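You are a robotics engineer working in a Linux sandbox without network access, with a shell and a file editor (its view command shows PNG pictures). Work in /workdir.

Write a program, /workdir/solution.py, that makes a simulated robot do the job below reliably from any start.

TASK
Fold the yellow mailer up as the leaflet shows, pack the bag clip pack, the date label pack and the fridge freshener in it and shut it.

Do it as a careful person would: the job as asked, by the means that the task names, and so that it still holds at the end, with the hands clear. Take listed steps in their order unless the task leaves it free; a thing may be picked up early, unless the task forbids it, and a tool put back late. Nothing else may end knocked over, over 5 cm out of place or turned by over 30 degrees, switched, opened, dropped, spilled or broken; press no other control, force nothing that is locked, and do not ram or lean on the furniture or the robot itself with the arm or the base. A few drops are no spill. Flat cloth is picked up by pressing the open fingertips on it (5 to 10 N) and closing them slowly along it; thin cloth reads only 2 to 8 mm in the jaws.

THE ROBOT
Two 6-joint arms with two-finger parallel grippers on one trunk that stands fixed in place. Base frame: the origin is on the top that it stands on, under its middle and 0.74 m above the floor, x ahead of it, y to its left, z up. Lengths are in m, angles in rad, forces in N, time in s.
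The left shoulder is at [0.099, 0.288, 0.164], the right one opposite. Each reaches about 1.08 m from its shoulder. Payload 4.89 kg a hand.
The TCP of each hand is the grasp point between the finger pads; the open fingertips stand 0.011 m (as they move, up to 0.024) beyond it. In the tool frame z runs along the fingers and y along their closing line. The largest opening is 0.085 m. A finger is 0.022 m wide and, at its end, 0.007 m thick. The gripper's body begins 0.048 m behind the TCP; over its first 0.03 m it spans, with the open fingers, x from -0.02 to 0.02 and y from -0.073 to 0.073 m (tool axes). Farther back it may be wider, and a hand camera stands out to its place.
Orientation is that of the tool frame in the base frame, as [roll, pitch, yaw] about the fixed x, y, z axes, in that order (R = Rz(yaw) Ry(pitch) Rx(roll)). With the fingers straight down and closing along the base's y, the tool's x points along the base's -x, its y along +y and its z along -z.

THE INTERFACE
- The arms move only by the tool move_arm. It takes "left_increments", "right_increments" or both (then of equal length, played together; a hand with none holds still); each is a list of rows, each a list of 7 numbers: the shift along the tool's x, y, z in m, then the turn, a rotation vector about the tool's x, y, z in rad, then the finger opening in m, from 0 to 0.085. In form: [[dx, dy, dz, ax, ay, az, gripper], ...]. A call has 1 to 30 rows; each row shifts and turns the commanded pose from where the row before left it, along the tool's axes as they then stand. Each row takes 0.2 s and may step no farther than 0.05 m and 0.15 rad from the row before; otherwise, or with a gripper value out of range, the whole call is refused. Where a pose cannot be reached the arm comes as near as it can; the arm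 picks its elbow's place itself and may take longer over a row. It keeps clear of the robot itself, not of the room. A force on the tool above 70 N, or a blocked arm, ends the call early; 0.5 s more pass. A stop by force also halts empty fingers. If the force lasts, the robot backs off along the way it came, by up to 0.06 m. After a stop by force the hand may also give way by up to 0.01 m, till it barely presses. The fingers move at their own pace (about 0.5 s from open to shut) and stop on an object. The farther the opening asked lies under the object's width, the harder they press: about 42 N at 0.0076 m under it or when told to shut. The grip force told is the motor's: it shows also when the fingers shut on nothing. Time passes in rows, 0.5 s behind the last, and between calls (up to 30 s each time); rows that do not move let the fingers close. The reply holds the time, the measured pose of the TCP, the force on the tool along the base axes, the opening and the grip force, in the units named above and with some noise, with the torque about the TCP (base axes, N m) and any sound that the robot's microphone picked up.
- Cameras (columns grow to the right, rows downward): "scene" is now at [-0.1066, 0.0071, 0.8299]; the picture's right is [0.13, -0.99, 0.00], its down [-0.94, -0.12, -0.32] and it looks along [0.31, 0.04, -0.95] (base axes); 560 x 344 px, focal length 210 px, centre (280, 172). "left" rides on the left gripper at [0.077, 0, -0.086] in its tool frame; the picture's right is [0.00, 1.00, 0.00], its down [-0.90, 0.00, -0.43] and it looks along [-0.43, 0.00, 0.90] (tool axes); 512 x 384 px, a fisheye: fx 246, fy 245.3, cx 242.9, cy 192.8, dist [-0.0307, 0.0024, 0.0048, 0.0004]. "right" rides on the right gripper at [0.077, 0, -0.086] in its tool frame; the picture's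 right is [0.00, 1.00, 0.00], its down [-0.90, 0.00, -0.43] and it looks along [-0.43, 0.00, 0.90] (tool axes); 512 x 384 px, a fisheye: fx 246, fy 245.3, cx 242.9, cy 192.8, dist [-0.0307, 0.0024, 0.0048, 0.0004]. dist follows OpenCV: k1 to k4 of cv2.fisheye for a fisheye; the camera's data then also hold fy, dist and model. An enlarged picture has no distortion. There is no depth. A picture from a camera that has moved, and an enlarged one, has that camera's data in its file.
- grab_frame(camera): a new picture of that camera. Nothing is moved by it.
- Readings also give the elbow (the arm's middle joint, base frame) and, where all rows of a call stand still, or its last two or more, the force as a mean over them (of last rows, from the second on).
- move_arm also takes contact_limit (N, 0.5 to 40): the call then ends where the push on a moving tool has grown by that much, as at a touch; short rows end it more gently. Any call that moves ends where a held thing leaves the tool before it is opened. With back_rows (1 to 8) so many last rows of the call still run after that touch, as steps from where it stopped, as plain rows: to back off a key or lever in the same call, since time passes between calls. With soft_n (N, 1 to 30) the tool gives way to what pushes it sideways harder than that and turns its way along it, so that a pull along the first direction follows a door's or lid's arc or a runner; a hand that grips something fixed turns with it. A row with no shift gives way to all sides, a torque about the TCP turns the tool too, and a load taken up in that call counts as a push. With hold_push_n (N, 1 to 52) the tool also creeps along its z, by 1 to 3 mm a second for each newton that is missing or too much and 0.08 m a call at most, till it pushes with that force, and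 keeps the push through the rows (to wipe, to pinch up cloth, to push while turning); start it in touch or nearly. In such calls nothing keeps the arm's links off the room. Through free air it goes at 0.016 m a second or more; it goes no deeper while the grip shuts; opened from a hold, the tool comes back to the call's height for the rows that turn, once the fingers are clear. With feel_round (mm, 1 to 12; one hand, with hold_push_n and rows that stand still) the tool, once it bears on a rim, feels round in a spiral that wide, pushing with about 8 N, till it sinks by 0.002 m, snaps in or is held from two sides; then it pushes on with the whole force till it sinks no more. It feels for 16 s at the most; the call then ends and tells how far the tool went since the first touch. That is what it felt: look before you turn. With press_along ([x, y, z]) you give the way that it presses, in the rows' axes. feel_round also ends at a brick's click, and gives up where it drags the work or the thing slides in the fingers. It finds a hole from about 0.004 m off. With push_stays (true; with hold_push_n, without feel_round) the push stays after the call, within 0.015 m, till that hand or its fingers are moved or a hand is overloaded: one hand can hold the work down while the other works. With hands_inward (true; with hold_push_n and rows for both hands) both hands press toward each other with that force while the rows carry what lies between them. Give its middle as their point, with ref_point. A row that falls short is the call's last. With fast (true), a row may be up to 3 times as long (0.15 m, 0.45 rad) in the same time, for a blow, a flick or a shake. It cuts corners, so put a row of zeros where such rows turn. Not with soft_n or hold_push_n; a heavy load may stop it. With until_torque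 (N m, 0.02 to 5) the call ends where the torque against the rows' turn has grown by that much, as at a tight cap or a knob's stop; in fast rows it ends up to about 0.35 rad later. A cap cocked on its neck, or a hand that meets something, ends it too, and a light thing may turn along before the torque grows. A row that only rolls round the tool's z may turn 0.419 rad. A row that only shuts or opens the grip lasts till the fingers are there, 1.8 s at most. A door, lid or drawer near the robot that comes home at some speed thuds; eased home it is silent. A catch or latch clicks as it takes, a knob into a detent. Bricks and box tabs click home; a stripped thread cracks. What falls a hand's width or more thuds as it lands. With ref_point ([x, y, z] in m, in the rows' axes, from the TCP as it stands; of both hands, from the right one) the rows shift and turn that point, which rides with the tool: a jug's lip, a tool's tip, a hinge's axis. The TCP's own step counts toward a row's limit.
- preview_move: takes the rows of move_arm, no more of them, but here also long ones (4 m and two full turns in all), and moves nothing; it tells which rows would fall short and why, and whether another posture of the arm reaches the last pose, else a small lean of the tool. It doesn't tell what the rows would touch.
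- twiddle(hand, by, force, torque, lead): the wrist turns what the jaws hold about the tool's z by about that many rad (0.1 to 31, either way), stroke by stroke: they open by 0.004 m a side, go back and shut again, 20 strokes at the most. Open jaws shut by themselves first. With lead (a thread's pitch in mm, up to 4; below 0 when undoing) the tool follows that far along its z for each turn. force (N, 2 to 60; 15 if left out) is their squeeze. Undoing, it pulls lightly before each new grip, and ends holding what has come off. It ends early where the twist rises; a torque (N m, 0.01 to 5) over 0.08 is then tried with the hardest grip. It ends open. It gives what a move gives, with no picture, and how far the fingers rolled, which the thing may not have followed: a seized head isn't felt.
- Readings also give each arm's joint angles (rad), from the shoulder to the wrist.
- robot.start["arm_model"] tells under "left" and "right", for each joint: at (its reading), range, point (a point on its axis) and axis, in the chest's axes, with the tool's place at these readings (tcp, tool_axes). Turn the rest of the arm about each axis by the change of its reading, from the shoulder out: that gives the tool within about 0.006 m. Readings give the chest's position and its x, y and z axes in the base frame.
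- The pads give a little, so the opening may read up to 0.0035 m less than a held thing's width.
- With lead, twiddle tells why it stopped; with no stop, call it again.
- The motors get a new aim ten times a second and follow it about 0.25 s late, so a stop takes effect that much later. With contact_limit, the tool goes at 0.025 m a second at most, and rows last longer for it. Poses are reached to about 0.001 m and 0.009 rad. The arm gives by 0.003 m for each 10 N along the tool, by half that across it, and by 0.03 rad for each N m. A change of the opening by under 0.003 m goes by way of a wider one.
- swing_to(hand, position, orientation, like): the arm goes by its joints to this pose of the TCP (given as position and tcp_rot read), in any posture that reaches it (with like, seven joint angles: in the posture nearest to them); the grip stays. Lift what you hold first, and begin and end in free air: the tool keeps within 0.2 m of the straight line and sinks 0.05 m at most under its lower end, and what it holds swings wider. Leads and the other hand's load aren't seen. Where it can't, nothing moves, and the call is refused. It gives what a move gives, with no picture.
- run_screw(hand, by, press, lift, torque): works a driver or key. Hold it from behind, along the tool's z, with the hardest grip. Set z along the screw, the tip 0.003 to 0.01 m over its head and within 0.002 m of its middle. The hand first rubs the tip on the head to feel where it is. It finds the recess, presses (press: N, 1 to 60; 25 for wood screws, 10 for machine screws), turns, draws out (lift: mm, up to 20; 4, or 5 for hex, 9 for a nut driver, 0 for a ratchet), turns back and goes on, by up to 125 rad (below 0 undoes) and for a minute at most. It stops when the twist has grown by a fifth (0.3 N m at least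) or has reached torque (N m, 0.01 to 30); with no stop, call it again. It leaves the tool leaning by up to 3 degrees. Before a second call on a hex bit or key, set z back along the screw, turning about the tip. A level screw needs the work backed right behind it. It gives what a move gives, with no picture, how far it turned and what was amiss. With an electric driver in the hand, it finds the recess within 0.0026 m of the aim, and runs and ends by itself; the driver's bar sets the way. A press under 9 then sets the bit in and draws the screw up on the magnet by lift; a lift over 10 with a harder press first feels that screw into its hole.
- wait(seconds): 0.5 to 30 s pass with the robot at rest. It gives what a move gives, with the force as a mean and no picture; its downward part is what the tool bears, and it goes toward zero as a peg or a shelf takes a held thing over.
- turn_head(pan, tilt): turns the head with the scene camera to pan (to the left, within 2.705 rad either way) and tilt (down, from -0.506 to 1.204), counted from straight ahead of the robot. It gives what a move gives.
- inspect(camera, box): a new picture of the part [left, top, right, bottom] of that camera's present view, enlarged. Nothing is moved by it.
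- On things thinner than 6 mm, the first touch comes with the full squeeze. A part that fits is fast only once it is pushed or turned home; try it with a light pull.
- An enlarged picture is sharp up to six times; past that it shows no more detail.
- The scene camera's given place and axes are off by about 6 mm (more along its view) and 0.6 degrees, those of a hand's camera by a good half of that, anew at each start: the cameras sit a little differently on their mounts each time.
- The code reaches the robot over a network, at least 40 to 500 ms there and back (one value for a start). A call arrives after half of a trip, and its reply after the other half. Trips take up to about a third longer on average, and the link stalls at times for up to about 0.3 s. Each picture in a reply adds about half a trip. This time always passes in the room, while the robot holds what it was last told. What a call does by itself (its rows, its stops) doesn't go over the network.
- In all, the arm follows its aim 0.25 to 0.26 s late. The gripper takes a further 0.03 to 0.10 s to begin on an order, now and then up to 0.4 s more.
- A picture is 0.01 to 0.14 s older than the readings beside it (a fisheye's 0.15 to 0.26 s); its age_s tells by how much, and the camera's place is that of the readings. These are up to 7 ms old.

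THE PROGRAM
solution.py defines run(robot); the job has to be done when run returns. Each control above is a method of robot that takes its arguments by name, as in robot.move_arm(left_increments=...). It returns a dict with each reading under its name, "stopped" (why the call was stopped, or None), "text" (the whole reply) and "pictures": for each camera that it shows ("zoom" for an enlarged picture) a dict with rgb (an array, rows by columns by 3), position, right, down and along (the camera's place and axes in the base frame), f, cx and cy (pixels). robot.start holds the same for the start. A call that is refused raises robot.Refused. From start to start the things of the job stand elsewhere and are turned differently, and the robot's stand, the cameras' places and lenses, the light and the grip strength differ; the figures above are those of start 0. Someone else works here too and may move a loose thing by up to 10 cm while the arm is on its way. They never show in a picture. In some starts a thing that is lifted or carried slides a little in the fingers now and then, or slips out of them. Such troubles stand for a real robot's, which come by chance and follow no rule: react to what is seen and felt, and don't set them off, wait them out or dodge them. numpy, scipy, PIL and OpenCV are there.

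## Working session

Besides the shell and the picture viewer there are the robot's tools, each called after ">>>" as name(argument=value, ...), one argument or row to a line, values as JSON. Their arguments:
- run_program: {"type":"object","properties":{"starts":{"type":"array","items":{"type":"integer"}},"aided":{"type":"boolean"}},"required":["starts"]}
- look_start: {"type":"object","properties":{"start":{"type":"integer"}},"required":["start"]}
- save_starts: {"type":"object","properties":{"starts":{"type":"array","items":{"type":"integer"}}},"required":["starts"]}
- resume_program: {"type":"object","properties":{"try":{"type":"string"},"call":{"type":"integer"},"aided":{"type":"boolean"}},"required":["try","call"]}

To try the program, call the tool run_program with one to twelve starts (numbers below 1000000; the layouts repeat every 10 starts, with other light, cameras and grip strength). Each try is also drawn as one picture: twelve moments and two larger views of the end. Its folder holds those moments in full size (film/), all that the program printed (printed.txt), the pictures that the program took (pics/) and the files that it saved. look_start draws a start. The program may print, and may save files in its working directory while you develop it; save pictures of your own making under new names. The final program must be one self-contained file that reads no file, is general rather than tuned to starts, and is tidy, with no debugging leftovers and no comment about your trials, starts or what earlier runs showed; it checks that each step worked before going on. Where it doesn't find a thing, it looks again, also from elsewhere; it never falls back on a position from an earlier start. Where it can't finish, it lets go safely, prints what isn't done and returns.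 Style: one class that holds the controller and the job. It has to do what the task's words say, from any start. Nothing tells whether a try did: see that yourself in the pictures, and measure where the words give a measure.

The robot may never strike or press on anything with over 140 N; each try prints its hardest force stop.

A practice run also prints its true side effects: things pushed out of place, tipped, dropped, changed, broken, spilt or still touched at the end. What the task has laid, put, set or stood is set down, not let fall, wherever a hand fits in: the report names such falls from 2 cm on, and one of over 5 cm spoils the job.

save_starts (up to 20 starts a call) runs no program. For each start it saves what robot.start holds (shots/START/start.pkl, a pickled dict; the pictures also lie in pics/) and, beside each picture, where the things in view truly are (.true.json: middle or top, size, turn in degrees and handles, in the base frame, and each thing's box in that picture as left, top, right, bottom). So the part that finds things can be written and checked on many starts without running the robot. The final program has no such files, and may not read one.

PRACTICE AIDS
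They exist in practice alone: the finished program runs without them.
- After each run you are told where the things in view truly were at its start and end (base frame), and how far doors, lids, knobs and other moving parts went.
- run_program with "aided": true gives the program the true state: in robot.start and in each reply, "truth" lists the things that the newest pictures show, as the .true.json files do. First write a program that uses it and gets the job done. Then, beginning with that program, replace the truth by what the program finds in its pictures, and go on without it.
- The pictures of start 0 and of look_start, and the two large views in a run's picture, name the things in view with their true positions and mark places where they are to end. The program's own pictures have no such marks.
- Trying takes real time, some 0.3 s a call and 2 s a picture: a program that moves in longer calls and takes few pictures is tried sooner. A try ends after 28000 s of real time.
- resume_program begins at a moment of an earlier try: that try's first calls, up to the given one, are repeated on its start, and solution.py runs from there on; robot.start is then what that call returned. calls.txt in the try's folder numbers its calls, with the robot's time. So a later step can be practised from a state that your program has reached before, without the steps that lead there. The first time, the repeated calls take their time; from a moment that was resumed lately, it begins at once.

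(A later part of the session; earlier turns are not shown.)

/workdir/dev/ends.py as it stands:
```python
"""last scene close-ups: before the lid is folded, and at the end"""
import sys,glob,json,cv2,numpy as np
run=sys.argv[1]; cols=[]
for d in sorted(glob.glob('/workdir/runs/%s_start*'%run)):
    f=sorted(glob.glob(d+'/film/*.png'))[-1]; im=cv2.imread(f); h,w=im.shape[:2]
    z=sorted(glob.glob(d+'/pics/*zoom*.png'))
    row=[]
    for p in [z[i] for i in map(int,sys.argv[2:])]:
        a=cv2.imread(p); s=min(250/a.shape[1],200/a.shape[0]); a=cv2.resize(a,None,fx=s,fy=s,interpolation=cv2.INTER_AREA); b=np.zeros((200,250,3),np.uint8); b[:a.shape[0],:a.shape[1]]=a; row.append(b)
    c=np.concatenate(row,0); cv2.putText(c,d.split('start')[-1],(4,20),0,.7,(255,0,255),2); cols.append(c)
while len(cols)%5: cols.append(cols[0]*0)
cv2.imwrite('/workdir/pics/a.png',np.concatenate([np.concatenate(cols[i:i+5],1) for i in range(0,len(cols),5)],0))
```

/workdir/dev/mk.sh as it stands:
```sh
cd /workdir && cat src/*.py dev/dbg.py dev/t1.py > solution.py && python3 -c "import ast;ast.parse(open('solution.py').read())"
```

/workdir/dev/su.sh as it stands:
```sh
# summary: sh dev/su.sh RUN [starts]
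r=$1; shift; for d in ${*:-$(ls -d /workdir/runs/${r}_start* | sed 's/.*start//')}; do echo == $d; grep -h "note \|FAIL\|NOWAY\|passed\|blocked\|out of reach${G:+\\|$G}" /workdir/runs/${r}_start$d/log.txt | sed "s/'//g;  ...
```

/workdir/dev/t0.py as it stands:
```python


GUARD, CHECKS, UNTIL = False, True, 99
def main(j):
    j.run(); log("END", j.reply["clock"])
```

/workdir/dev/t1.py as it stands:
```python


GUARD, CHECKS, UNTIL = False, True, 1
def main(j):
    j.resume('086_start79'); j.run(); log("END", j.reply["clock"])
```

>>> resume_program(
  try="086_start79",
  call=37,
)

```text
start 79: the program ran to its end; ended at 250 s after 122 calls; force stops 1, the hardest at 70 N; side effects: none; picture: runs/088_start79/film.png
truly, at the start (base frame, m): yellow mailer middle [0.202, -0.008, 0.002], turned 101.0 degrees; bag clip pack middle [0.078, -0.279, 0.009], turned 113.0 degrees; yellow mailer inside top [0.198, -0.009, 0.003], turned 101.0 degrees; date label pack middle [0.217, -0.344, 0.008], turned 121.0 degrees; fridge freshener middle [0.183, 0.369, 0.009], turned 88.0 degrees; yellow mailer front wall middle [0.293, 0.009, 0.002], turned to -0.0 degrees (shut 90.0, open 0.0); yellow mailer right front ear middle [0.269, 0.132, 0.002], turned to -0.0 degrees (shut 90.0, open 0.0); yellow mailer left front ear middle [0.315, -0.114, 0.002], turned to -0.0 degrees (shut 90.0, open 0.0)
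truly, at the end (base frame, m): yellow mailer middle [0.2, -0.15, 0.002], turned -92.0 degrees; bag clip pack middle [-0.159, -0.218, 0.009], turned 90.0 degrees; yellow mailer inside top [0.204, -0.15, 0.003], turned -92.0 degrees; date label pack middle [0.267, -0.623, 0.008], turned 128.0 degrees; fridge freshener middle [0.183, 0.369, 0.009], turned 88.0 degrees; yellow mailer right lid wing middle [0.38, -0.276, 0.002], turned to 0.5 degrees (shut 90.0, open 0.0); yellow mailer right back ear middle [0.287, -0.278, 0.002], turned to 0.0 degrees (shut 90.0, open 0.0); yellow mailer right inner wall middle [0.192, -0.368, 0.002], turned to 0.3 degrees (shut 90.0, open 0.0); yellow mailer right wall top middle [0.193, -0.329, 0.002], turned to -0.3 degrees (shut 90.0, open 0.0); yellow mailer right outer wall middle [0.195, -0.289, 0.002], turned to 0.0 degrees (shut 90.0, open 0.0)
truly, parts that move: yellow mailer front wall turns from 90 (shut) to 0 (open) degrees: -0 at the start, -0 to 0.1 on the way, 0 at the end; yellow mailer right front ear turns from 90 (shut) to 0 (open) degrees: -0 at the start, -0.1 to 0.3 on the way, 0.3 at the end; yellow mailer left front ear turns from 90 (shut) to 0 (open) degrees: -0 at the start, -0.1 to 1.3 on the way, 0 at the end; yellow mailer left inner wall turns from 90 (shut) to 0 (open) degrees: 0 at the start, -0.1 to 0.3 on the way, 0.2 at the end; yellow mailer left wall top turns from 90 (shut) to 0 (open) degrees: 0 at the start, -0.2 to 0.7 on the way, -0.2 at the end; yellow mailer left outer wall turns from 90 (shut) to 0 (open) degrees: -0 at the start, -0.1 to 0.1 on the way, 0 at the end; yellow mailer left back ear turns from 90 (shut) to 0 (open) degrees: 0 at the start, -0.1 to 1.2 on the way, 1 at the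 end; yellow mailer left lid wing turns from 90 (shut) to 0 (open) degrees: 0 at the start, 0 to 0.6 on the way, 0.6 at the end
```

```bash
cd /workdir && W=220 sh dev/su.sh 088 79; grep  "drag" runs/088_start79/log.txt | cut -c1-200 | head; grep -B7 -A3 "passed" runs/088_start79/log.txt | cut -c1-200; grep -h -B4 "slide_blank.*passed" runs/0[78]*/log.txt | grep "STROKE\|passed" | cut -c1-170; grep -h -B7 "slide_blank l.*passed" runs/0[78]*/log.txt | grep STROKE
```

```text
== 79
168.0 slide_blank l [95 73  6] e [-6.7 15.   5.3] F [1 0 3] w0.0  12 (right hand): the force on the tool passed
168.0 slide_blank r [-100  -27    6] e [ 12.1 -29.6   5. ] F [-1  1  1] w0.0  12 (right hand): the force on the tool passed
73.0 drag_pack l [619  31  18] e [-0.4 -0.4  2.2] F [-3  1  7] w0.1  
PARK drag date label pack [ 0.1608  0.41   56.25  ] [ 0.2697  0.626  52.33  ]
89.0 drag_pack l [190 132  20] e [ 0.4 -0.2  2.1] F [ 4  3 13] w0.1  
PARK drag bag clip pack [ 0.076   0.2817 66.6   ] [ 0.1065  0.2211 67.44  ]
  SEEN [ 0.2001  0.0906 -4.92  ]
STROKE [ 0.2001  0.0906 -4.92  ] 12 12 [(array([60., 93.,  5.]), np.float64(-0.2)), (array([-60., -93.,   5.]), np.float64(-0.2))]
161.0 travel l [60 93 40] e [-0.4 -0.2 -0. ] F [1 1 0] w0.0  
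162.8 travel r [-60 -94  39] e [-0.5 -0.6 -0.3] F [0 0 0] w0.0  
  LOOK 12 confirm clock 162.8 pics 3 cpu 0 share 0.80
165.1 slide_blank l [60 93  5] e [-0.3 -0.4  3.1] F [-4  0 11] w0.0  
165.1 slide_blank r [-59 -93   5] e [0.8 0.2 3.4] F [-2 -4 12] w0.0  
168.0 slide_blank l [95 73  6] e [-6.7 15.   5.3] F [1 0 3] w0.0  12 (right hand): the force on the tool passed
168.0 slide_blank r [-100  -27    6] e [ 12.1 -29.6   5. ] F [-1  1  1] w0.0  12 (right hand): the force on the tool passed
169.2 slide_blank l [58 94 66] e [-0.1 -0.4  1.2] F [ 0 -1  0] w0.0  
169.2 slide_blank r [-56 -93  66] e [ 0.9 -1.4 -0.3] F [-1  0  0] w0.0  
  LOOK 13 locate clock 169.2 pics 3 cpu 2 share 0.82
164.5 slide_blank l [ -13 -151    6] e [-93.8  51.6   4.8] F [-1  0  2] w0.0  11 (left hand): the force on the tool passed 
164.5 slide_blank r [ 28 180   7] e [157.9 120.8   4. ] F [0 0 3] w0.0  11 (left hand): the force on the tool passed 
181.0 slide_blank l [136   9   6] e [ -0.9 -20.3   5.9] F [0 0 2] w0.1  20 (left hand): the force on the tool passed 
181.0 slide_blank r [-241   63    4] e [ 3.4 49.1  2.5] F [-1  1  4] w0.0  20 (left hand): the force on the tool passed 
147.2 slide_blank l [62 93  6] e [-40.3  36.7   4.7] F [1 2 3] w0.0  4 (right hand): the force on the tool passed 
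147.2 slide_blank r [-60 -91   6] e [ 51.9 -93.8   5. ] F [2 0 3] w0.2  4 (right hand): the force on the tool passed 
168.0 slide_blank l [95 73  6] e [-6.7 15.   5.3] F [1 0 3] w0.0  12 (right hand): the force on the tool passed
168.0 slide_blank r [-100  -27    6] e [ 12.1 -29.6   5. ] F [-1  1  1] w0.0  12 (right hand): the force on the tool passed
STROKE [  0.196   -0.0041 174.7488] 19 20 [(array([-60., -93.,   5.]), np.float64(-0.4)), (array([122., 190.,   5.]), np.float64(-0.2))]
STROKE [  0.2223   0.0983 127.0551] 20 20 [(array([ 60., -93.,   5.]), np.float64(-0.4)), (array([-50., 272.,   5.]), np.float64(-0.4))]
STROKE [ 0.2009  0.0917 -3.6828] 12 12 [(array([60., 93.,  5.]), np.float64(-0.2)), (array([-60., -93.,   5.]), np.float64(-0.2))]
STROKE [ 0.2001  0.0906 -4.92  ] 12 12 [(array([60., 93.,  5.]), np.float64(-0.2)), (array([-60., -93.,   5.]), np.float64(-0.2))]
```

```bash
cd /workdir && cp dev/t0.py dev/t1.py && sh dev/mk.sh
```

```text
(no output)
```

>>> run_program(
  starts=[80,81,82,83,84,85,86,87,88,89],
)

```text
start 80: the program ran to its end; ended at 1005 s after 579 calls; force stops 1, the hardest at 70 N; side effects: none; picture: runs/089_start80/film.png
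truly, at the start (base frame, m): yellow mailer middle [0.229, 0.067, 0.002], turned 110.0 degrees; bag clip pack middle [0.227, -0.279, 0.009], turned 176.0 degrees; yellow mailer inside top [0.225, 0.066, 0.003], turned 110.0 degrees; date label pack middle [0.047, -0.17, 0.008], turned 105.0 degrees; fridge freshener middle [0.195, 0.426, 0.009], turned 147.0 degrees; yellow mailer right front ear middle [0.273, 0.216, 0.002], turned to -0.0 degrees (shut 90.0, open 0.0); yellow mailer left front ear middle [0.358, -0.019, 0.002], turned to -0.0 degrees (shut 90.0, open 0.0); yellow mailer front wall middle [0.316, 0.099, 0.002], turned to -0.0 degrees (shut 90.0, open 0.0); yellow mailer left inner wall middle [0.304, -0.139, 0.002], turned to 0.0 degrees (shut 90.0, open 0.0); yellow mailer left wall top middle [0.291, -0.102, 0.002], turned to 0.0 degrees (shut 90.0, open 0.0); yellow mailer left outer wall middle [0.277, -0.065, 0.002], turned to -0.0 degrees (shut 90.0, open 0.0)
truly, at the end (base frame, m): yellow mailer middle [0.241, -0.002, 0.002], turned -89.0 degrees
truly, parts that move: yellow mailer right front ear turns from 90 (shut) to 0 (open) degrees: -0 at the start, -41.8 to 157.2 on the way, 89.5 at the end; yellow mailer left front ear turns from 90 (shut) to 0 (open) degrees: -0 at the start, -41.8 to 153.7 on the way, 89.5 at the end; yellow mailer front wall turns from 90 (shut) to 0 (open) degrees: -0 at the start, -0 to 151.1 on the way, 89.2 at the end; yellow mailer left inner wall turns from 90 (shut) to 0 (open) degrees: 0 at the start, 0 to 130.9 on the way, 87.4 at the end; yellow mailer left wall top turns from 90 (shut) to 0 (open) degrees: 0 at the start, -1.2 to 93 on the way, 92 at the end; yellow mailer left outer wall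 turns from 90 (shut) to 0 (open) degrees: -0 at the start, -1.7 to 90.4 on the way, 89.6 at the end; yellow mailer left lid wing turns from 90 (shut) to 0 (open) degrees: 0 at the start, -0.1 to 164.5 on the way, 89.2 at the end; yellow mailer tuck flap turns from 90 (shut) to 0 (open) degrees: -0 at the start, -0.8 to 116.6 on the way, 89.7 at the end
The mailer is folded, packed and shut.

start 81: the program ran to its end; ended at 1021 s after 586 calls; force stops 1, the hardest at 70 N; side effects: none; picture: runs/089_start81/film.png
truly, at the start (base frame, m): yellow mailer middle [0.169, 0.082, 0.002], turned 64.0 degrees; bag clip pack middle [0.133, -0.245, 0.009], turned 42.0 degrees; yellow mailer inside top [0.165, 0.084, 0.003], turned 64.0 degrees; date label pack middle [0.261, -0.181, 0.008], turned 174.0 degrees; fridge freshener middle [0.259, 0.446, 0.009], turned -126.0 degrees; yellow mailer right inner wall middle [0.264, 0.279, 0.002], turned to 0.0 degrees (shut 90.0, open 0.0); yellow mailer right wall top middle [0.247, 0.244, 0.002], turned to 0.0 degrees (shut 90.0, open 0.0); yellow mailer right front ear middle [0.306, 0.155, 0.002], turned to -0.0 degrees (shut 90.0, open 0.0); yellow mailer right outer wall middle [0.229, 0.208, 0.002], turned to -0.0 degrees (shut 90.0, open 0.0)
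truly, at the end (base frame, m): yellow mailer middle [0.238, -0.001, 0.002], turned -89.0 degrees
truly, parts that move: yellow mailer right inner wall turns from 90 (shut) to 0 (open) degrees: 0 at the start, -0.2 to 136.3 on the way, 95.2 at the end; yellow mailer right wall top turns from 90 (shut) to 0 (open) degrees: 0 at the start, -0.7 to 85.9 on the way, 84.2 at the end; yellow mailer right front ear turns from 90 (shut) to 0 (open) degrees: -0 at the start, -42.3 to 155.5 on the way, 89.5 at the end; yellow mailer right outer wall turns from 90 (shut) to 0 (open) degrees: -0 at the start, -0.1 to 90.4 on the way, 89.6 at the end; yellow mailer left front ear turns from 90 (shut) to 0 (open) degrees: -0 at the start, -42.3 to 153.7 on the way, 89.5 at the end; yellow mailer left inner wall turns from 90 (shut) to 0 (open) degrees: 0 at the start, 0 to 129.9 on the way, 97.4 at the end; yellow mailer left wall top turns from 90 (shut) to 0 (open) degrees: 0 at the start, -1 to 85.3 on the way, 82 at the end; yellow mailer left outer wall turns from 90 (shut) to 0 (open) degrees: -0 at the start, -1.8 to 90.4 on the way, 89.7 at the end
The mailer is folded, packed and shut.

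start 82: the program ran to its end; ended at 1093 s after 564 calls; force stops 0; side effects: none; picture: runs/089_start82/film.png
truly, at the start (base frame, m): yellow mailer middle [0.201, -0.021, 0.002], turned 77.0 degrees; bag clip pack middle [0.32, -0.263, 0.009], turned 91.0 degrees; yellow mailer inside top [0.197, -0.02, 0.003], turned 77.0 degrees; date label pack middle [0.007, -0.228, 0.008], turned 171.0 degrees; fridge freshener middle [0.165, 0.285, 0.009], turned -110.0 degrees; yellow mailer right front ear middle [0.319, 0.08, 0.002], turned to -0.0 degrees (shut 90.0, open 0.0)
truly, at the end (base frame, m): yellow mailer middle [0.242, 0.0, 0.002], turned -90.0 degrees
truly, parts that move: yellow mailer right front ear turns from 90 (shut) to 0 (open) degrees: -0 at the start, -40.8 to 153.9 on the way, 89.5 at the end; yellow mailer left lid wing turns from 90 (shut) to 0 (open) degrees: 0 at the start, -0.1 to 165.5 on the way, 89.2 at the end; yellow mailer left back ear turns from 90 (shut) to 0 (open) degrees: 0 at the start, -12.2 to 150.1 on the way, 89.5 at the end; yellow mailer left inner wall turns from 90 (shut) to 0 (open) degrees: 0 at the start, 0 to 131.6 on the way, 97.8 at the end; yellow mailer left wall top turns from 90 (shut) to 0 (open) degrees: 0 at the start, -1.2 to 85.7 on the way, 81.6 at the end; yellow mailer left outer wall turns from 90 (shut) to 0 (open) degrees: -0 at the start, -1.5 to 90.4 on the way, 89.7 at the end; yellow mailer lid turns from 90 (shut) to 0 (open) degrees: -0 at the start, -35.5 to 89.6 on the way, 89.5 at the end; yellow mailer back wall turns from 90 (shut) to 0 (open) degrees: -0 at the start, -0.2 to 143.6 on the way, 91 at the end
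The mailer is folded, packed and shut.

start 83: the program ran to its end; ended at 857 s after 521 calls; force stops 0; side effects: none; picture: runs/089_start83/film.png
truly, at the start (base frame, m): yellow mailer middle [0.232, 0.069, 0.002], turned 76.0 degrees; bag clip pack middle [0.182, -0.338, 0.009], turned -71.0 degrees; yellow mailer inside top [0.228, 0.07, 0.003], turned 76.0 degrees; date label pack middle [0.053, -0.198, 0.008], turned -74.0 degrees; fridge freshener middle [0.287, 0.451, 0.009], turned 50.0 degrees; yellow mailer left front ear middle [0.291, -0.074, 0.002], turned to -0.0 degrees (shut 90.0, open 0.0); yellow mailer right front ear middle [0.351, 0.169, 0.002], turned to -0.0 degrees (shut 90.0, open 0.0); yellow mailer front wall middle [0.322, 0.047, 0.002], turned to -0.0 degrees (shut 90.0, open 0.0); yellow mailer right inner wall middle [0.284, 0.282, 0.002], turned to 0.0 degrees (shut 90.0, open 0.0); yellow mailer right wall top middle [0.275, 0.244, 0.002], turned to 0.0 degrees (shut 90.0, open 0.0); yellow mailer right outer wall middle [0.265, 0.205, 0.002], turned to -0.0 degrees (shut 90.0, open 0.0); yellow mailer left outer wall middle [0.198, -0.067, 0.002], turned to -0.0 degrees (shut 90.0, open 0.0); yellow mailer left wall top middle [0.189, -0.106, 0.002], turned to 0.0 degrees (shut 90.0, open 0.0); yellow mailer left inner wall middle [0.18, -0.144, 0.002], turned to 0.0 degrees (shut 90.0, open 0.0)
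truly, at the end (base frame, m): 
truly, parts that move: yellow mailer left front ear turns from 90 (shut) to 0 (open) degrees: -0 at the start, -39.9 to 153.8 on the way, 89.5 at the end; yellow mailer right front ear turns from 90 (shut) to 0 (open) degrees: -0 at the start, -39.9 to 151.3 on the way, 89.5 at the end; yellow mailer front wall turns from 90 (shut) to 0 (open) degrees: -0 at the start, -0 to 150.7 on the way, 89.2 at the end; yellow mailer right inner wall turns from 90 (shut) to 0 (open) degrees: 0 at the start, -0.1 to 135.9 on the way, 95.2 at the end; yellow mailer right wall top turns from 90 (shut) to 0 (open) degrees: 0 at the start, -0.6 to 85.7 on the way, 84.2 at the end; yellow mailer right outer wall turns from 90 (shut) to 0 (open) degrees: -0 at the start, -0.1 to 90.5 on the way, 89.6 at the end; yellow mailer left outer wall turns from 90 (shut) to 0 (open) degrees: -0 at the start, -1.3 to 90.4 on the way, 89.7 at the end; yellow mailer left wall top turns from 90 (shut) to 0 (open) degrees: 0 at the start, -0.8 to 81.3 on the way, 81.1 at the end
The mailer is folded, packed and shut.

start 84: the program ran to its end; ended at 1013 s after 580 calls; force stops 0; side effects: none; picture: runs/089_start84/film.png
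truly, at the start (base frame, m): yellow mailer middle [0.188, 0.16, 0.002], turned 107.0 degrees; bag clip pack middle [0.087, -0.101, 0.009], turned 25.0 degrees; yellow mailer inside top [0.184, 0.159, 0.003], turned 107.0 degrees; date label pack middle [0.105, -0.245, 0.008], turned -137.0 degrees; fridge freshener middle [0.279, 0.497, 0.009], turned 130.0 degrees; yellow mailer left front ear middle [0.313, 0.068, 0.002], turned to -0.0 degrees (shut 90.0, open 0.0); yellow mailer left outer wall middle [0.23, 0.027, 0.002], turned to -0.0 degrees (shut 90.0, open 0.0); yellow mailer left wall top middle [0.242, -0.011, 0.002], turned to 0.0 degrees (shut 90.0, open 0.0); yellow mailer left inner wall middle [0.254, -0.049, 0.002], turned to 0.0 degrees (shut 90.0, open 0.0); yellow mailer front wall middle [0.277, 0.188, 0.002], turned to -0.0 degrees (shut 90.0, open 0.0); yellow mailer right front ear middle [0.238, 0.307, 0.002], turned to -0.0 degrees (shut 90.0, open 0.0); yellow mailer left back ear middle [0.138, 0.013, 0.002], turned to 0.0 degrees (shut 90.0, open 0.0); yellow mailer right inner wall middle [0.123, 0.369, 0.002], turned to 0.0 degrees (shut 90.0, open 0.0); yellow mailer right wall top middle [0.135, 0.332, 0.002], turned to 0.0 degrees (shut 90.0, open 0.0); yellow mailer back wall middle [0.099, 0.133, 0.002], turned to -0.0 degrees (shut 90.0, open 0.0)
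truly, at the end (base frame, m): 
truly, parts that move: yellow mailer left front ear turns from 90 (shut) to 0 (open) degrees: -0 at the start, -38.9 to 153.4 on the way, 89.5 at the end; yellow mailer left outer wall turns from 90 (shut) to 0 (open) degrees: -0 at the start, -1.4 to 90.4 on the way, 89.7 at the end; yellow mailer left wall top turns from 90 (shut) to 0 (open) degrees: 0 at the start, -1.2 to 81.6 on the way, 80.2 at the end; yellow mailer left inner wall turns from 90 (shut) to 0 (open) degrees: 0 at the start, 0 to 130.5 on the way, 99.2 at the end; yellow mailer front wall turns from 90 (shut) to 0 (open) degrees: -0 at the start, -0 to 150.4 on the way, 89.2 at the end; yellow mailer right front ear turns from 90 (shut) to 0 (open) degrees: -0 at the start, -38.9 to 154.4 on the way, 89.5 at the end; yellow mailer left back ear turns from 90 (shut) to 0 (open) degrees: 0 at the start, -11.9 to 150.8 on the way, 89.5 at the end; yellow mailer right inner wall turns from 90 (shut) to 0 (open) degrees: 0 at the start, -0.1 to 136.6 on the way, 99.8 at the end
The mailer is folded, packed and shut.

start 85: the program ran to its end; ended at 1022 s after 560 calls; force stops 1, the hardest at 70 N; side effects: none; picture: runs/089_start85/film.png
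truly, at the start (base frame, m): yellow mailer middle [0.193, -0.019, 0.002], turned -72.0 degrees; bag clip pack middle [0.088, 0.272, 0.009], turned -177.0 degrees; yellow mailer inside top [0.197, -0.018, 0.003], turned -72.0 degrees; date label pack middle [0.251, 0.233, 0.008], turned -133.0 degrees; fridge freshener middle [0.109, -0.266, 0.009], turned -61.0 degrees; yellow mailer right lid wing middle [0.405, -0.077, 0.002], turned to 0.0 degrees (shut 90.0, open 0.0); yellow mailer tuck flap middle [0.453, 0.063, 0.002], turned to -0.0 degrees (shut 90.0, open 0.0); yellow mailer right back ear middle [0.318, -0.111, 0.002], turned to 0.0 degrees (shut 90.0, open 0.0); yellow mailer lid middle [0.369, 0.037, 0.002], turned to -0.0 degrees (shut 90.0, open 0.0); yellow mailer back wall middle [0.282, 0.009, 0.002], turned to -0.0 degrees (shut 90.0, open 0.0); mailer leaflet middle [0.427, -0.448, 0.133], turned -101.0 degrees; yellow mailer right wall top middle [0.248, -0.19, 0.002], turned to 0.0 degrees (shut 90.0, open 0.0); yellow mailer right inner wall middle [0.26, -0.228, 0.002], turned to 0.0 degrees (shut 90.0, open 0.0); yellow mailer right outer wall middle [0.236, -0.152, 0.002], turned to -0.0 degrees (shut 90.0, open 0.0); yellow mailer left lid wing middle [0.333, 0.15, 0.002], turned to 0.0 degrees (shut 90.0, open 0.0)
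truly, at the end (base frame, m): mailer leaflet middle [0.427, -0.448, 0.133], turned -101.0 degrees
truly, parts that move: yellow mailer right lid wing turns from 90 (shut) to 0 (open) degrees: 0 at the start, 0 to 165.9 on the way, 89.2 at the end; yellow mailer tuck flap turns from 90 (shut) to 0 (open) degrees: -0 at the start, -0 to 111.3 on the way, 89.7 at the end; yellow mailer right back ear turns from 90 (shut) to 0 (open) degrees: 0 at the start, -11.2 to 150.6 on the way, 89.5 at the end; yellow mailer lid turns from 90 (shut) to 0 (open) degrees: -0 at the start, -37.5 to 89.9 on the way, 89.9 at the end; yellow mailer back wall turns from 90 (shut) to 0 (open) degrees: -0 at the start, -0.1 to 143.1 on the way, 91 at the end; yellow mailer right wall top turns from 90 (shut) to 0 (open) degrees: 0 at the start, -1.1 to 85.5 on the way, 83 at the end; yellow mailer right inner wall turns from 90 (shut) to 0 (open) degrees: 0 at the start, 0 to 131.8 on the way, 96.4 at the end; yellow mailer right outer wall turns from 90 (shut) to 0 (open) degrees: -0 at the start, -0.8 to 90.4 on the way, 89.7 at the end
The mailer is folded, packed and shut.

start 86: the program ran to its end; ended at 930 s after 536 calls; force stops 0; side effects: none; picture: runs/089_start86/film.png
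truly, at the start (base frame, m): yellow mailer middle [0.17, -0.064, 0.002], turned -115.0 degrees; bag clip pack middle [0.002, 0.188, 0.009], turned -103.0 degrees; yellow mailer inside top [0.173, -0.065, 0.003], turned -115.0 degrees; date label pack middle [0.151, 0.232, 0.008], turned -128.0 degrees; fridge freshener middle [0.231, -0.327, 0.009], turned -81.0 degrees; mailer leaflet middle [0.469, -0.49, 0.133], turned -102.0 degrees; yellow mailer tuck flap middle [0.416, -0.178, 0.002], turned to -0.0 degrees (shut 90.0, open 0.0); yellow mailer left lid wing middle [0.387, -0.033, 0.002], turned to 0.0 degrees (shut 90.0, open 0.0); yellow mailer left inner wall middle [0.262, 0.135, 0.002], turned to 0.0 degrees (shut 90.0, open 0.0); yellow mailer right lid wing middle [0.286, -0.249, 0.002], turned to 0.0 degrees (shut 90.0, open 0.0); yellow mailer left back ear middle [0.305, 0.011, 0.002], turned to 0.0 degrees (shut 90.0, open 0.0); yellow mailer lid middle [0.337, -0.141, 0.002], turned to -0.0 degrees (shut 90.0, open 0.0); yellow mailer left wall top middle [0.246, 0.1, 0.002], turned to 0.0 degrees (shut 90.0, open 0.0)
truly, at the end (base frame, m): mailer leaflet middle [0.471, -0.489, 0.133], turned -102.0 degrees
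truly, parts that move: yellow mailer tuck flap turns from 90 (shut) to 0 (open) degrees: -0 at the start, -0.9 to 109.4 on the way, 88.6 at the end; yellow mailer left lid wing turns from 90 (shut) to 0 (open) degrees: 0 at the start, -20 to 171.7 on the way, 89.2 at the end; yellow mailer left inner wall turns from 90 (shut) to 0 (open) degrees: 0 at the start, 0 to 137.5 on the way, 95.3 at the end; yellow mailer right lid wing turns from 90 (shut) to 0 (open) degrees: 0 at the start, 0 to 168.8 on the way, 89.2 at the end; yellow mailer left back ear turns from 90 (shut) to 0 (open) degrees: 0 at the start, -11.6 to 156.7 on the way, 89.5 at the end; yellow mailer lid turns from 90 (shut) to 0 (open) degrees: -0 at the start, -32.8 to 91 on the way, 90.9 at the end; yellow mailer left wall top turns from 90 (shut) to 0 (open) degrees: 0 at the start, -1 to 86.2 on the way, 84.1 at the end; yellow mailer left front ear turns from 90 (shut) to 0 (open) degrees: -0 at the start, -40.2 to 155.8 on the way, 89.5 at the end
The mailer is folded, packed and shut.

start 87: the program ran to its end; ended at 950 s after 531 calls; force stops 2, the hardest at 70 N; side effects: none; picture: runs/089_start87/film.png
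truly, at the start (base frame, m): yellow mailer middle [0.038, -0.175, 0.002], turned -93.0 degrees; bag clip pack middle [0.198, 0.066, 0.009], turned -108.0 degrees; yellow mailer inside top [0.042, -0.175, 0.003], turned -93.0 degrees; date label pack middle [0.177, 0.257, 0.008], turned 135.0 degrees; fridge freshener middle [-0.013, -0.657, 0.009], turned -106.0 degrees; mailer leaflet middle [0.343, -0.623, 0.133], turned -104.0 degrees; yellow mailer left lid wing middle [0.228, -0.067, 0.002], turned to 0.0 degrees (shut 90.0, open 0.0); yellow mailer tuck flap middle [0.309, -0.191, 0.002], turned to -0.0 degrees (shut 90.0, open 0.0); yellow mailer lid middle [0.222, -0.186, 0.002], turned to -0.0 degrees (shut 90.0, open 0.0); yellow mailer left back ear middle [0.137, -0.055, 0.002], turned to 0.0 degrees (shut 90.0, open 0.0); yellow mailer back wall middle [0.131, -0.18, 0.002], turned to -0.0 degrees (shut 90.0, open 0.0)
truly, at the end (base frame, m): mailer leaflet middle [0.343, -0.623, 0.133], turned -104.0 degrees
truly, parts that move: yellow mailer left lid wing turns from 90 (shut) to 0 (open) degrees: 0 at the start, -20.7 to 171.8 on the way, 89.2 at the end; yellow mailer tuck flap turns from 90 (shut) to 0 (open) degrees: -0 at the start, -1.2 to 117.4 on the way, 89.8 at the end; yellow mailer lid turns from 90 (shut) to 0 (open) degrees: -0 at the start, -33.8 to 89.9 on the way, 89.9 at the end; yellow mailer left back ear turns from 90 (shut) to 0 (open) degrees: 0 at the start, -12.8 to 158.7 on the way, 89.5 at the end; yellow mailer back wall turns from 90 (shut) to 0 (open) degrees: -0 at the start, -0.2 to 143.9 on the way, 91 at the end; yellow mailer right lid wing turns from 90 (shut) to 0 (open) degrees: 0 at the start, 0 to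 165.8 on the way, 89.2 at the end; yellow mailer left inner wall turns from 90 (shut) to 0 (open) degrees: 0 at the start, 0 to 138.8 on the way, 94.7 at the end; yellow mailer left wall top turns from 90 (shut) to 0 (open) degrees: 0 at the start, -1.1 to 86.2 on the way, 84.7 at the end
The mailer is folded, packed and shut.

start 88: the program ran to its end; ended at 906 s after 506 calls; force stops 0; side effects: none; picture: runs/089_start88/film.png
truly, at the start (base frame, m): yellow mailer middle [0.179, -0.065, 0.002], turned -111.0 degrees; bag clip pack middle [0.041, 0.141, 0.009], turned -61.0 degrees; yellow mailer inside top [0.183, -0.067, 0.003], turned -111.0 degrees; date label pack middle [0.154, 0.31, 0.008], turned -151.0 degrees; fridge freshener middle [0.196, -0.426, 0.009], turned 176.0 degrees; yellow mailer left lid wing middle [0.394, -0.022, 0.002], turned to 0.0 degrees (shut 90.0, open 0.0); mailer leaflet middle [0.444, -0.553, 0.133], turned -101.0 degrees; yellow mailer tuck flap middle [0.433, -0.165, 0.002], turned to -0.0 degrees (shut 90.0, open 0.0); yellow mailer left back ear middle [0.31, 0.018, 0.002], turned to 0.0 degrees (shut 90.0, open 0.0); yellow mailer right lid wing middle [0.307, -0.243, 0.002], turned to 0.0 degrees (shut 90.0, open 0.0); yellow mailer lid middle [0.351, -0.133, 0.002], turned to -0.0 degrees (shut 90.0, open 0.0); yellow mailer left inner wall middle [0.259, 0.139, 0.002], turned to 0.0 degrees (shut 90.0, open 0.0); yellow mailer left wall top middle [0.245, 0.102, 0.002], turned to 0.0 degrees (shut 90.0, open 0.0); yellow mailer left outer wall middle [0.23, 0.065, 0.002], turned to -0.0 degrees (shut 90.0, open 0.0); yellow mailer right back ear middle [0.219, -0.215, 0.002],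 turned to 0.0 degrees (shut 90.0, open 0.0); yellow mailer back wall middle [0.266, -0.099, 0.002], turned to -0.0 degrees (shut 90.0, open 0.0)
truly, at the end (base frame, m): mailer leaflet middle [0.444, -0.553, 0.133], turned -101.0 degrees
truly, parts that move: yellow mailer left lid wing turns from 90 (shut) to 0 (open) degrees: 0 at the start, -22.1 to 172 on the way, 89.2 at the end; yellow mailer tuck flap turns from 90 (shut) to 0 (open) degrees: -0 at the start, -0.5 to 114.8 on the way, 89.7 at the end; yellow mailer left back ear turns from 90 (shut) to 0 (open) degrees: 0 at the start, -11.8 to 156 on the way, 89.5 at the end; yellow mailer right lid wing turns from 90 (shut) to 0 (open) degrees: 0 at the start, 0 to 170.1 on the way, 89.2 at the end; yellow mailer lid turns from 90 (shut) to 0 (open) degrees: -0 at the start, -32.5 to 90 on the way, 89.9 at the end; yellow mailer left inner wall turns from 90 (shut) to 0 (open) degrees: 0 at the start, 0 to 136.4 on the way, 94.5 at the end; yellow mailer left wall top turns from 90 (shut) to 0 (open) degrees: 0 at the start, -1.1 to 86.6 on the way, 84.9 at the end; yellow mailer left outer wall turns from 90 (shut) to 0 (open) degrees: -0 at the start, -0.1 to 90.4 on the way, 89.6 at the end
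The mailer is folded, packed and shut.

start 89: the program ran to its end; ended at 1168 s after 587 calls; force stops 0; side effects: none; picture: runs/089_start89/film.png
truly, at the start (base frame, m): yellow mailer middle [0.202, -0.008, 0.002], turned 101.0 degrees; bag clip pack middle [0.078, -0.279, 0.009], turned 113.0 degrees; yellow mailer inside top [0.198, -0.009, 0.003], turned 101.0 degrees; date label pack middle [0.217, -0.344, 0.008], turned 121.0 degrees; fridge freshener middle [0.183, 0.369, 0.009], turned 88.0 degrees; yellow mailer front wall middle [0.293, 0.009, 0.002], turned to -0.0 degrees (shut 90.0, open 0.0)
truly, at the end (base frame, m): 
truly, parts that move: yellow mailer front wall turns from 90 (shut) to 0 (open) degrees: -0 at the start, -0 to 151.3 on the way, 89.2 at the end; yellow mailer left front ear turns from 90 (shut) to 0 (open) degrees: -0 at the start, -42.6 to 154 on the way, 89.5 at the end; yellow mailer left outer wall turns from 90 (shut) to 0 (open) degrees: -0 at the start, -1.2 to 90.4 on the way, 89.7 at the end; yellow mailer left wall top turns from 90 (shut) to 0 (open) degrees: 0 at the start, -0.8 to 82.4 on the way, 81.1 at the end; yellow mailer left inner wall turns from 90 (shut) to 0 (open) degrees: 0 at the start, 0 to 132.7 on the way, 98.2 at the end; yellow mailer left back ear turns from 90 (shut) to 0 (open) degrees: 0 at the start, -12.3 to 150.2 on the way, 89.5 at the end; yellow mailer left lid wing turns from 90 (shut) to 0 (open) degrees: 0 at the start, 0 to 171.5 on the way, 89.8 at the end; yellow mailer back wall turns from 90 (shut) to 0 (open) degrees: -0 at the start, -0 to 143.6 on the way, 91 at the end
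The mailer is folded, packed and shut.
```

```bash
cd /workdir; W=170 sh dev/su.sh 089 80 81 82 83 84 85 86 87 88 89; python3 dev/ends.py 089 -6 -1; grep -h -B6 "passed" runs/089*/log.txt | cut -c1-150 | head -60
```

```text
== 80
115.0 slide_blank l [225 131   4] e [-22.4  27.1   2.2] F [-1 -1  2] w0.2  12 (right hand): the force on the tool passed
115.0 slide_blank r [-79 -11   7] e [  1.  -34.    4.2] F [1 0 2] w0.0  12 (right hand): the force on the tool passed
the fridge freshener was not taken up [pack_in]
== 81
155.0 slide_blank l [  32 -166    6] e [-15.5   3.9   5.1] F [ 0 -1  2] w0.2  14 (left hand): the force on the tool passed 
155.0 slide_blank r [  2 168   7] e [16.5  7.5  4.2] F [0 0 0] w0.1  14 (left hand): the force on the tool passed 
the card lies too flat for a finger to get under it [front_wall, fold_front, under_edge]
== 82
== 83
== 84
the card lies too flat for a finger to get under it [front_wall, fold_front, under_edge]
== 85
the mailer has been moved [lay_out, slide_blank, confirm, confirm]
501.8 squeeze r [187   0  44] e [-0.9  0.1  0.4] F [ 0 -1  0] w2.4/39N H[1 1 5] 1 (left hand): the force on the tool passed i
a move was stopped: stopped in row 1 (left hand): the force on the tool passed its limit at 70 N (the readings are from after the stop)[side_wall, raise_side, squeeze,
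== 86
the mailer has been moved [lay_out, slide_blank, confirm, confirm]
== 87
98.4 slide_blank l [-58 277   6] e [130.2 -49.3   6.1] F [1 0 2] w0.1  5 (right hand): the force on the tool passed 
98.4 slide_blank r [52  5  6] e [123.2 -51.3   4.3] F [1 1 2] w0.1  5 (right hand): the force on the tool passed 
451.3 raise_side r [162  -2  96] e [-2.5 -2.1 -2. ] F [0 1 0] w60.6 H[-1  0  8] 1 (left hand): the force on the tool passed i
a move was stopped: stopped in row 1 (left hand): the force on the tool passed its limit at 70 N (the readings are from after the stop)[side_wall, raise_side, go, go_b
== 88
== 89
STROKE [ 0.2139 -0.0119 36.1946] 12 12 [(array([122., 190.,   5.]), np.float64(-0.4)), (array([-60., -93.,   5.]), np.float64(-0.4))]
107.7 travel r [-61 -94  40] e [-1.  -0.7 -0.3] F [0 0 0] w0.0  
109.4 travel l [121 193  39] e [-0.9  2.9 -0.8] F [0 0 0] w0.2  
  LOOK 6 confirm clock 109.4 pics 3 cpu 0 share 0.88
112.1 slide_blank l [122 189   6] e [ 0.4 -0.5  4.1] F [ 0  6 15] w0.2  
112.1 slide_blank r [-60 -93   6] e [-0.2  0.5  4.2] F [-2  0 18] w0.0  
115.0 slide_blank l [225 131   4] e [-22.4  27.1   2.2] F [-1 -1  2] w0.2  12 (right hand): the force on the tool passed
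115.0 slide_blank r [-79 -11   7] e [  1.  -34.    4.2] F [1 0 2] w0.0  12 (right hand): the force on the tool passed
--
STROKE [  0.1813  -0.0311 151.6656] 12 12 [(array([-60., -93.,   5.]), np.float64(-0.2)), (array([122., 190.,   5.]), np.float64(-0.4))]
146.8 travel r [122 190  42] e [ 0.2 -0.2  1.9] F [0 0 0] w0.1  
149.3 travel l [-61 -92  40] e [-1.2  1.5  0.5] F [ 0 -1  0] w0.2  
  LOOK 8 confirm clock 149.3 pics 3 cpu 0 share 0.84
151.8 slide_blank l [-60 -94   5] e [ 0.1 -0.5  3.2] F [ 3  0 12] w0.2  
151.8 slide_blank r [122 190   6] e [ 0.3 -0.4  4.2] F [ 0  5 18] w0.1  
155.0 slide_blank l [  32 -166    6] e [-15.5   3.9   5.1] F [ 0 -1  2] w0.2  14 (left hand): the force on the tool passed 
155.0 slide_blank r [  2 168   7] e [16.5  7.5  4.2] F [0 0 0] w0.1  14 (left hand): the force on the tool passed 
--
  LOOK 29 locate clock 488.7 pics 3 cpu 1 share 0.82 Rout~0.5 Rinn~1.6
  SEEN [  0.2762   0.1471 -89.5745] front=74 back=65 lid=10 flap=5 Rout=-1 Rinn=12 Rfe=80 Rbe=77 Lfe=-21 Lbe=-4 Lwin=-4
491.8 travel r [236   0  44] e [ 0.6 -0.4  1.1] F [ 0 -1  0] w60.2 H[-2 -2 31] 
492.8 raise_side r [228  -1   3] e [ 0.2 -0.9 -0.6] F [0 0 0] w60.2 H[-2 -3 30] 
495.3 lean_on r [219  -1   3] e [-9.3  0.4  0.2] F [4 0 1] w60.9/2N H[-2 -3 31] 
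500.8 raise_side r [188   0  43] e [ 1.4 -0.5 -0.6] F [1 0 0] w29.4 H[-2 -3 31] 
501.8 squeeze r [187   0  44] e [-0.9  0.1  0.4] F [ 0 -1  0] w2.4/39N H[1 1 5] 1 (left hand): the force on the tool passed i
  note RETRY a move was stopped: stopped in row 1 (left hand): the force on the tool passed its limit at 70 N (the readings are from after the stop); 
--
STROKE [  0.0339  -0.1731 -93.5328] 12 12 [(array([-50., 272.,   5.]), np.float64(-0.2)), (array([60.,  0.,  5.]), np.float64(-0.2))]
86.5 travel r [60 -1 40] e [ 0.3 -0.5  0.7] F [0 0 0] w0.1  
94.2 travel l [-49 272  38] e [ 1.  -0.2 -1.4] F [0 0 0] w0.1  
  LOOK 4 confirm clock 94.2 pics 3 cpu 0 share 0.86
96.9 slide_blank l [-50 272   5] e [-0.3 -0.4  3.4] F [-1 -4  9] w0.1  
96.9 slide_blank r [60  1  5] e [0.4 1.  3.4] F [ 4 -2 15] w0.1  
98.4 slide_blank l [-58 277   6] e [130.2 -49.3   6.1] F [1 0 2] w0.1  5 (right hand): the force on the tool passed 
98.4 slide_blank r [52  5  6] e [123.2 -51.3   4.3] F [1 1 2] w0.1  5 (right hand): the force on the tool passed 
--
435.7 raise_side r [228   1   4] e [0.  0.8 0.4] F [0 0 0] w60.4 H[-1 -4 32] 
438.1 lean_on r [218   0   4] e [-9.5 -0.6  0.4] F [3 0 0] w61.1/2N H[-2 -5 32] 
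443.6 raise_side r [187   2  44] e [ 0.   1.7 -0.1] F [ 1 -1  0] w29.7 H[-2 -3 32] 
444.8 squeeze r [187   2  44] e [0.6 0.  0.4] F [3 0 1] w2.5/23N H[-2 -3 30] 
448.5 raise_side r [115  -1 115] e [ 1.2 -1.4 -2.6] F [ 0  5 -8] w3.0/23N H[ 1 -5 34] 
450.0 raise_side r [163  -2  97] e [-1.2 -1.8 -0.3] F [-8  4 -8] w3.0/23N H[ 1 -5 34] 
451.3 raise_side r [162  -2  96] e [-2.5 -2.1 -2. ] F [0 1 0] w60.6 H[-1  0  8] 1 (left hand): the force on the tool passed i
  note RETRY a move was stopped: stopped in row 1 (left hand): the force on the tool passed its limit at 70 N (the readings are from after the stop); 
```

View /workdir/pics/a.png

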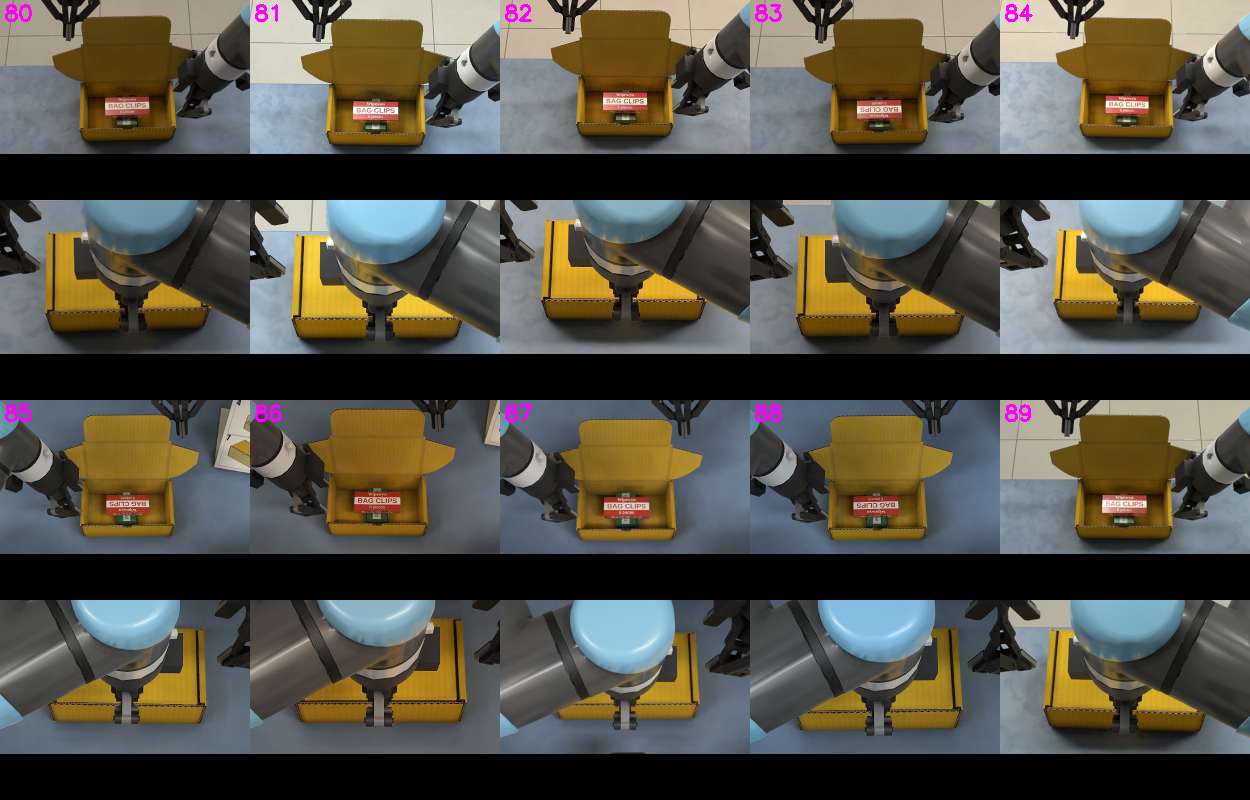

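```bash
cd /workdir && grep "STROKE\|SEEN\|RETRY\|leaflet\|PARK\|MARK" runs/089_start86/log.txt | cut -c1-150 | head -32; awk '$2>495 && $2<504' runs/089_start85/calls.txt; awk '$2>93 && $2<100' runs/089_start87/calls.txt; awk '$2>447 && $2<453' runs/089_start87/calls.txt; sed -n 120,200p dev/dbg.py
```

```text
#### MARK 0 survey () clock 0.0
  leaflet None
  leaflet None
  SEEN [   0.169    -0.061  -115.0394]
#### MARK 1 lay_out () clock 14.2
PARK date label pack ('left', (-1, -30, 0), array([ 0.4235,  0.3979, 90.    ]))
PARK fridge freshener None
PARK fridge freshener None
PARK drag fridge freshener [  0.241   -0.3344 100.2   ] [  0.3167  -0.2737 100.62  ]
PARK fridge freshener ('right', (1, 0, 0), array([  0.5539,  -0.1679, 135.    ]))
STROKE [   0.169    -0.061  -115.0394] 12 12 [(array([-218.,    0.,    5.]), np.float64(-0.4)), (array([140.,   0.,   5.]), np.float64(-0.2))]
  note RETRY the mailer has been moved ['lay_out', 'slide_blank', 'confirm', 'record', 'confirm', 'expect']
  SEEN [   0.1935   -0.048  -100.4377]
STROKE [   0.1935   -0.048  -100.4377] 12 12 [(array([-124.,   88.,    5.]), np.float64(-0.2)), (array([218.,  -0.,   5.]), np.float64(-0.2))]
  SEEN [  0.1968   0.0573 -94.8282]
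STROKE [  0.1968   0.0573 -94.8282] 9 9 [(array([-124.,   88.,    5.]), np.float64(-0.2)), (array([218.,   0.,   5.]), np.float64(-0.2))]
  SEEN [  0.1973   0.1322 -91.0777]
STROKE [  0.1973   0.1322 -91.0777] 3 3 [(array([ 50., 272.,   5.]), np.float64(-0.2)), (array([124., -88.,   5.]), np.float64(-0.2))]
  SEEN [  0.1961   0.1482 -90.0994]
#### MARK 2 front_wall () clock 202.3
  SEEN [  0.1996   0.1455 -90.3857] front=18
  SEEN [  0.1993   0.1464 -90.3125] front=78 Rfe=-17 Rwin=-4 Lfe=-18
#### MARK 3 back_wall () clock 253.3
  SEEN [  0.1982   0.1467 -90.5943] front=78 lid=6 Rfe=-20 Lfe=-17
  SEEN [  0.1969   0.1473 -90.4175] front=78 back=51 lid=14 flap=4 Rfe=-21 Lfe=-18
  SEEN [  0.1969   0.147  -90.4087] front=74 back=74 lid=12 flap=3 Rfe=-23 Rbe=-4 Lfe=-18 Lbe=-3
#### MARK 4 side_wall (1,) clock 329.7
  SEEN [  0.2758   0.1423 -90.1499] front=77 back=69 lid=12 flap=4 Rfe=-19 Rbe=-4 Rwin=2 Lfe=-18 Lbe=-1 Lwin=2
  SEEN [  0.2756   0.1432 -90.1483] front=77 back=66 lid=12 flap=4 Rfe=-19 Rbe=77 Rwin=2 Lfe=-18 Lbe=-1 Lwin=2
  SEEN [  0.2762   0.1432 -90.1898] front=72 back=68 lid=9 flap=5 Rout=-1 Rfe=81 Rbe=76 Lfe=-18 Lbe=-3 Lwin=-2
  SEEN [  0.2764   0.1439 -90.1743] front=72 back=68 lid=9 flap=4 Rinn=12 Rfe=80 Rbe=76 Lfe=-17 Lbe=-9 Lwin=-6
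  SEEN [  0.2775   0.1426 -90.158 ] front=77 back=67 lid=11 flap=4 Rout=34 Rinn=27 Rfe=81 Rbe=77 Lfe=-17 Lbe=-9
258 495.3 s move_arm
259 500.8 s move_arm
260 501.8 s move_arm
261 502.9 s move_arm
45 93.2 s move_arm
46 94.2 s move_arm
47 94.3 s inspect
48 94.6 s grab_frame
49 94.9 s grab_frame
50 96.9 s move_arm
51 98.4 s move_arm
52 99.6 s move_arm
53 99.8 s inspect
242 448.5 s move_arm
243 450.0 s move_arm
244 451.3 s move_arm
245 452.5 s move_arm
                if np.abs(e / ((3.5, 3.5, 2) if s.calibrated else (10, 10, 3))).max() > 1: s.place = s.true_place(T); o.append('OVERRIDE place')
                for k, v in bad.items():
                    if abs(v - s.creases[k]) > 6: s.creases[k] = v; o.append('OVERRIDE ' + short(k))
        if kind in ('survey', 'find_packs', 'look_at_pack'):
            for n in PACKS if kind != 'look_at_pack' else a[1:]:
                if n in T and n in s.packs: e = s.packs[n] - (*T[n]['centre'][:2], T[n]['yaw']); o.append('%s %s' % (n[:3], np.round([e[0] * 1000, e[1] * 1000, (e[2] + 90) % 180 - 90], 1)))
                elif n not in s.packed: o.append(n[:3] + (' ?' if n in s.packs else ' NOT FOUND'))
        if kind == 'survey': o += [np.round(s.table, 2), np.round(s.walls, 2), s.room[:1]]
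        if kind == 'calibrate': o += [(c, np.round(m * (1000, 1000, 1000, 1, 1, 1), 1)) for c, m in s.mounts.items()]
        log('  LOOK', number, kind, 'clock', s.reply['clock'], 'pics', len(Dev.shots), 'cpu %.0f' % cpu, *s.last, *o); s.last = ()
        if kind == 'locate':
            if T: s.show(T, 'locate')
            else: log('  SEEN', s.place, *['%s=%.0f' % (short(k), v) for k, v in s.creases.items() if abs(v) > 1.4])
        s.save()
    last = ()
    def fit(s, *a):
        r = super().fit(*a); s.last = ['share %.2f' % r.share] + ['%s~%.1f' % (short(k), r.spread[k]) for k in s.loose]; return r
    def locate(s, trust=0.07): return s.record('locate', super().locate, trust)
    def confirm(s): return s.record('confirm', super().confirm)
    def calibrate(s): return s.record('calibrate', super().calibrate)
    def find_packs(s): return s.record('find_packs', super().find_packs)
    def look_at_pack(s, *a): return s.record('look_at_pack', super().look_at_pack, *a)
    def spot_packs(s, views, names):
        r = super().spot_packs(views, names)
        log('  spot', len(views), [(n[:3], s.packs[n].round(3), match(views, pack_template(n), s.packs[n][None])[0].round(1)) for n in names if n in s.packs]); return r
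    def find_leaflet(s, views):
        r = super().find_leaflet(views); log('  leaflet', r); return r
    def allow_for_walls(s, far):
        pickle.dump(dict(shots=Dev.shots, truth=Dev.T, far=far), open('survey.pkl', 'wb')); super().allow_for_walls(far); log('  WALLS', np.round(s.table, 2), np.round(s.walls, 2), far, s.room.mean(0) if len(s.room) else None)
    stage = 0
    def persist(s, stage, *a):
        Dev.called = getattr(Dev, 'called', -1) + 1
        if Dev.called < s.stage: return
        if Dev.called > UNTIL: raise SystemExit
        s.stage = Dev.called; s.mark('%d %s %s' % (Dev.called, stage.__name__, a))
        return super().persist(stage, *a)
    def seed(s):
        s.truth_room()
        d = pickle.load(open('/workdir/dev/layouts.pkl', 'rb'))[START % 10]
        s.place = np.array(d['yellow mailer']); s.packs = {n: np.array(d.get(n, (.195, .426, 0))) for n in PACKS}
        if s.room[:, 1].sum() > 0:
            s.mirrored = True; s.room = s.room * MIRROR; s.table = (*s.table[:2], -s.table[3], -s.table[2]); s.begin(s.robot.now)
            s.place = s.place * (1, -1, -1) - (0, 0, 180); s.packs = {n: p * (1, -1, -1) for n, p in s.packs.items()}


def run(robot):
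    j = Dev(robot)
    try: main(j)
    except SystemExit: log('STOPPED AS ASKED')
    except Exception as e:
        import traceback; log('FAIL', repr(e), [(f.name, f.lineno) for f in traceback.extract_tb(e.__traceback__)][1:]); print('FAIL', repr(e))
```

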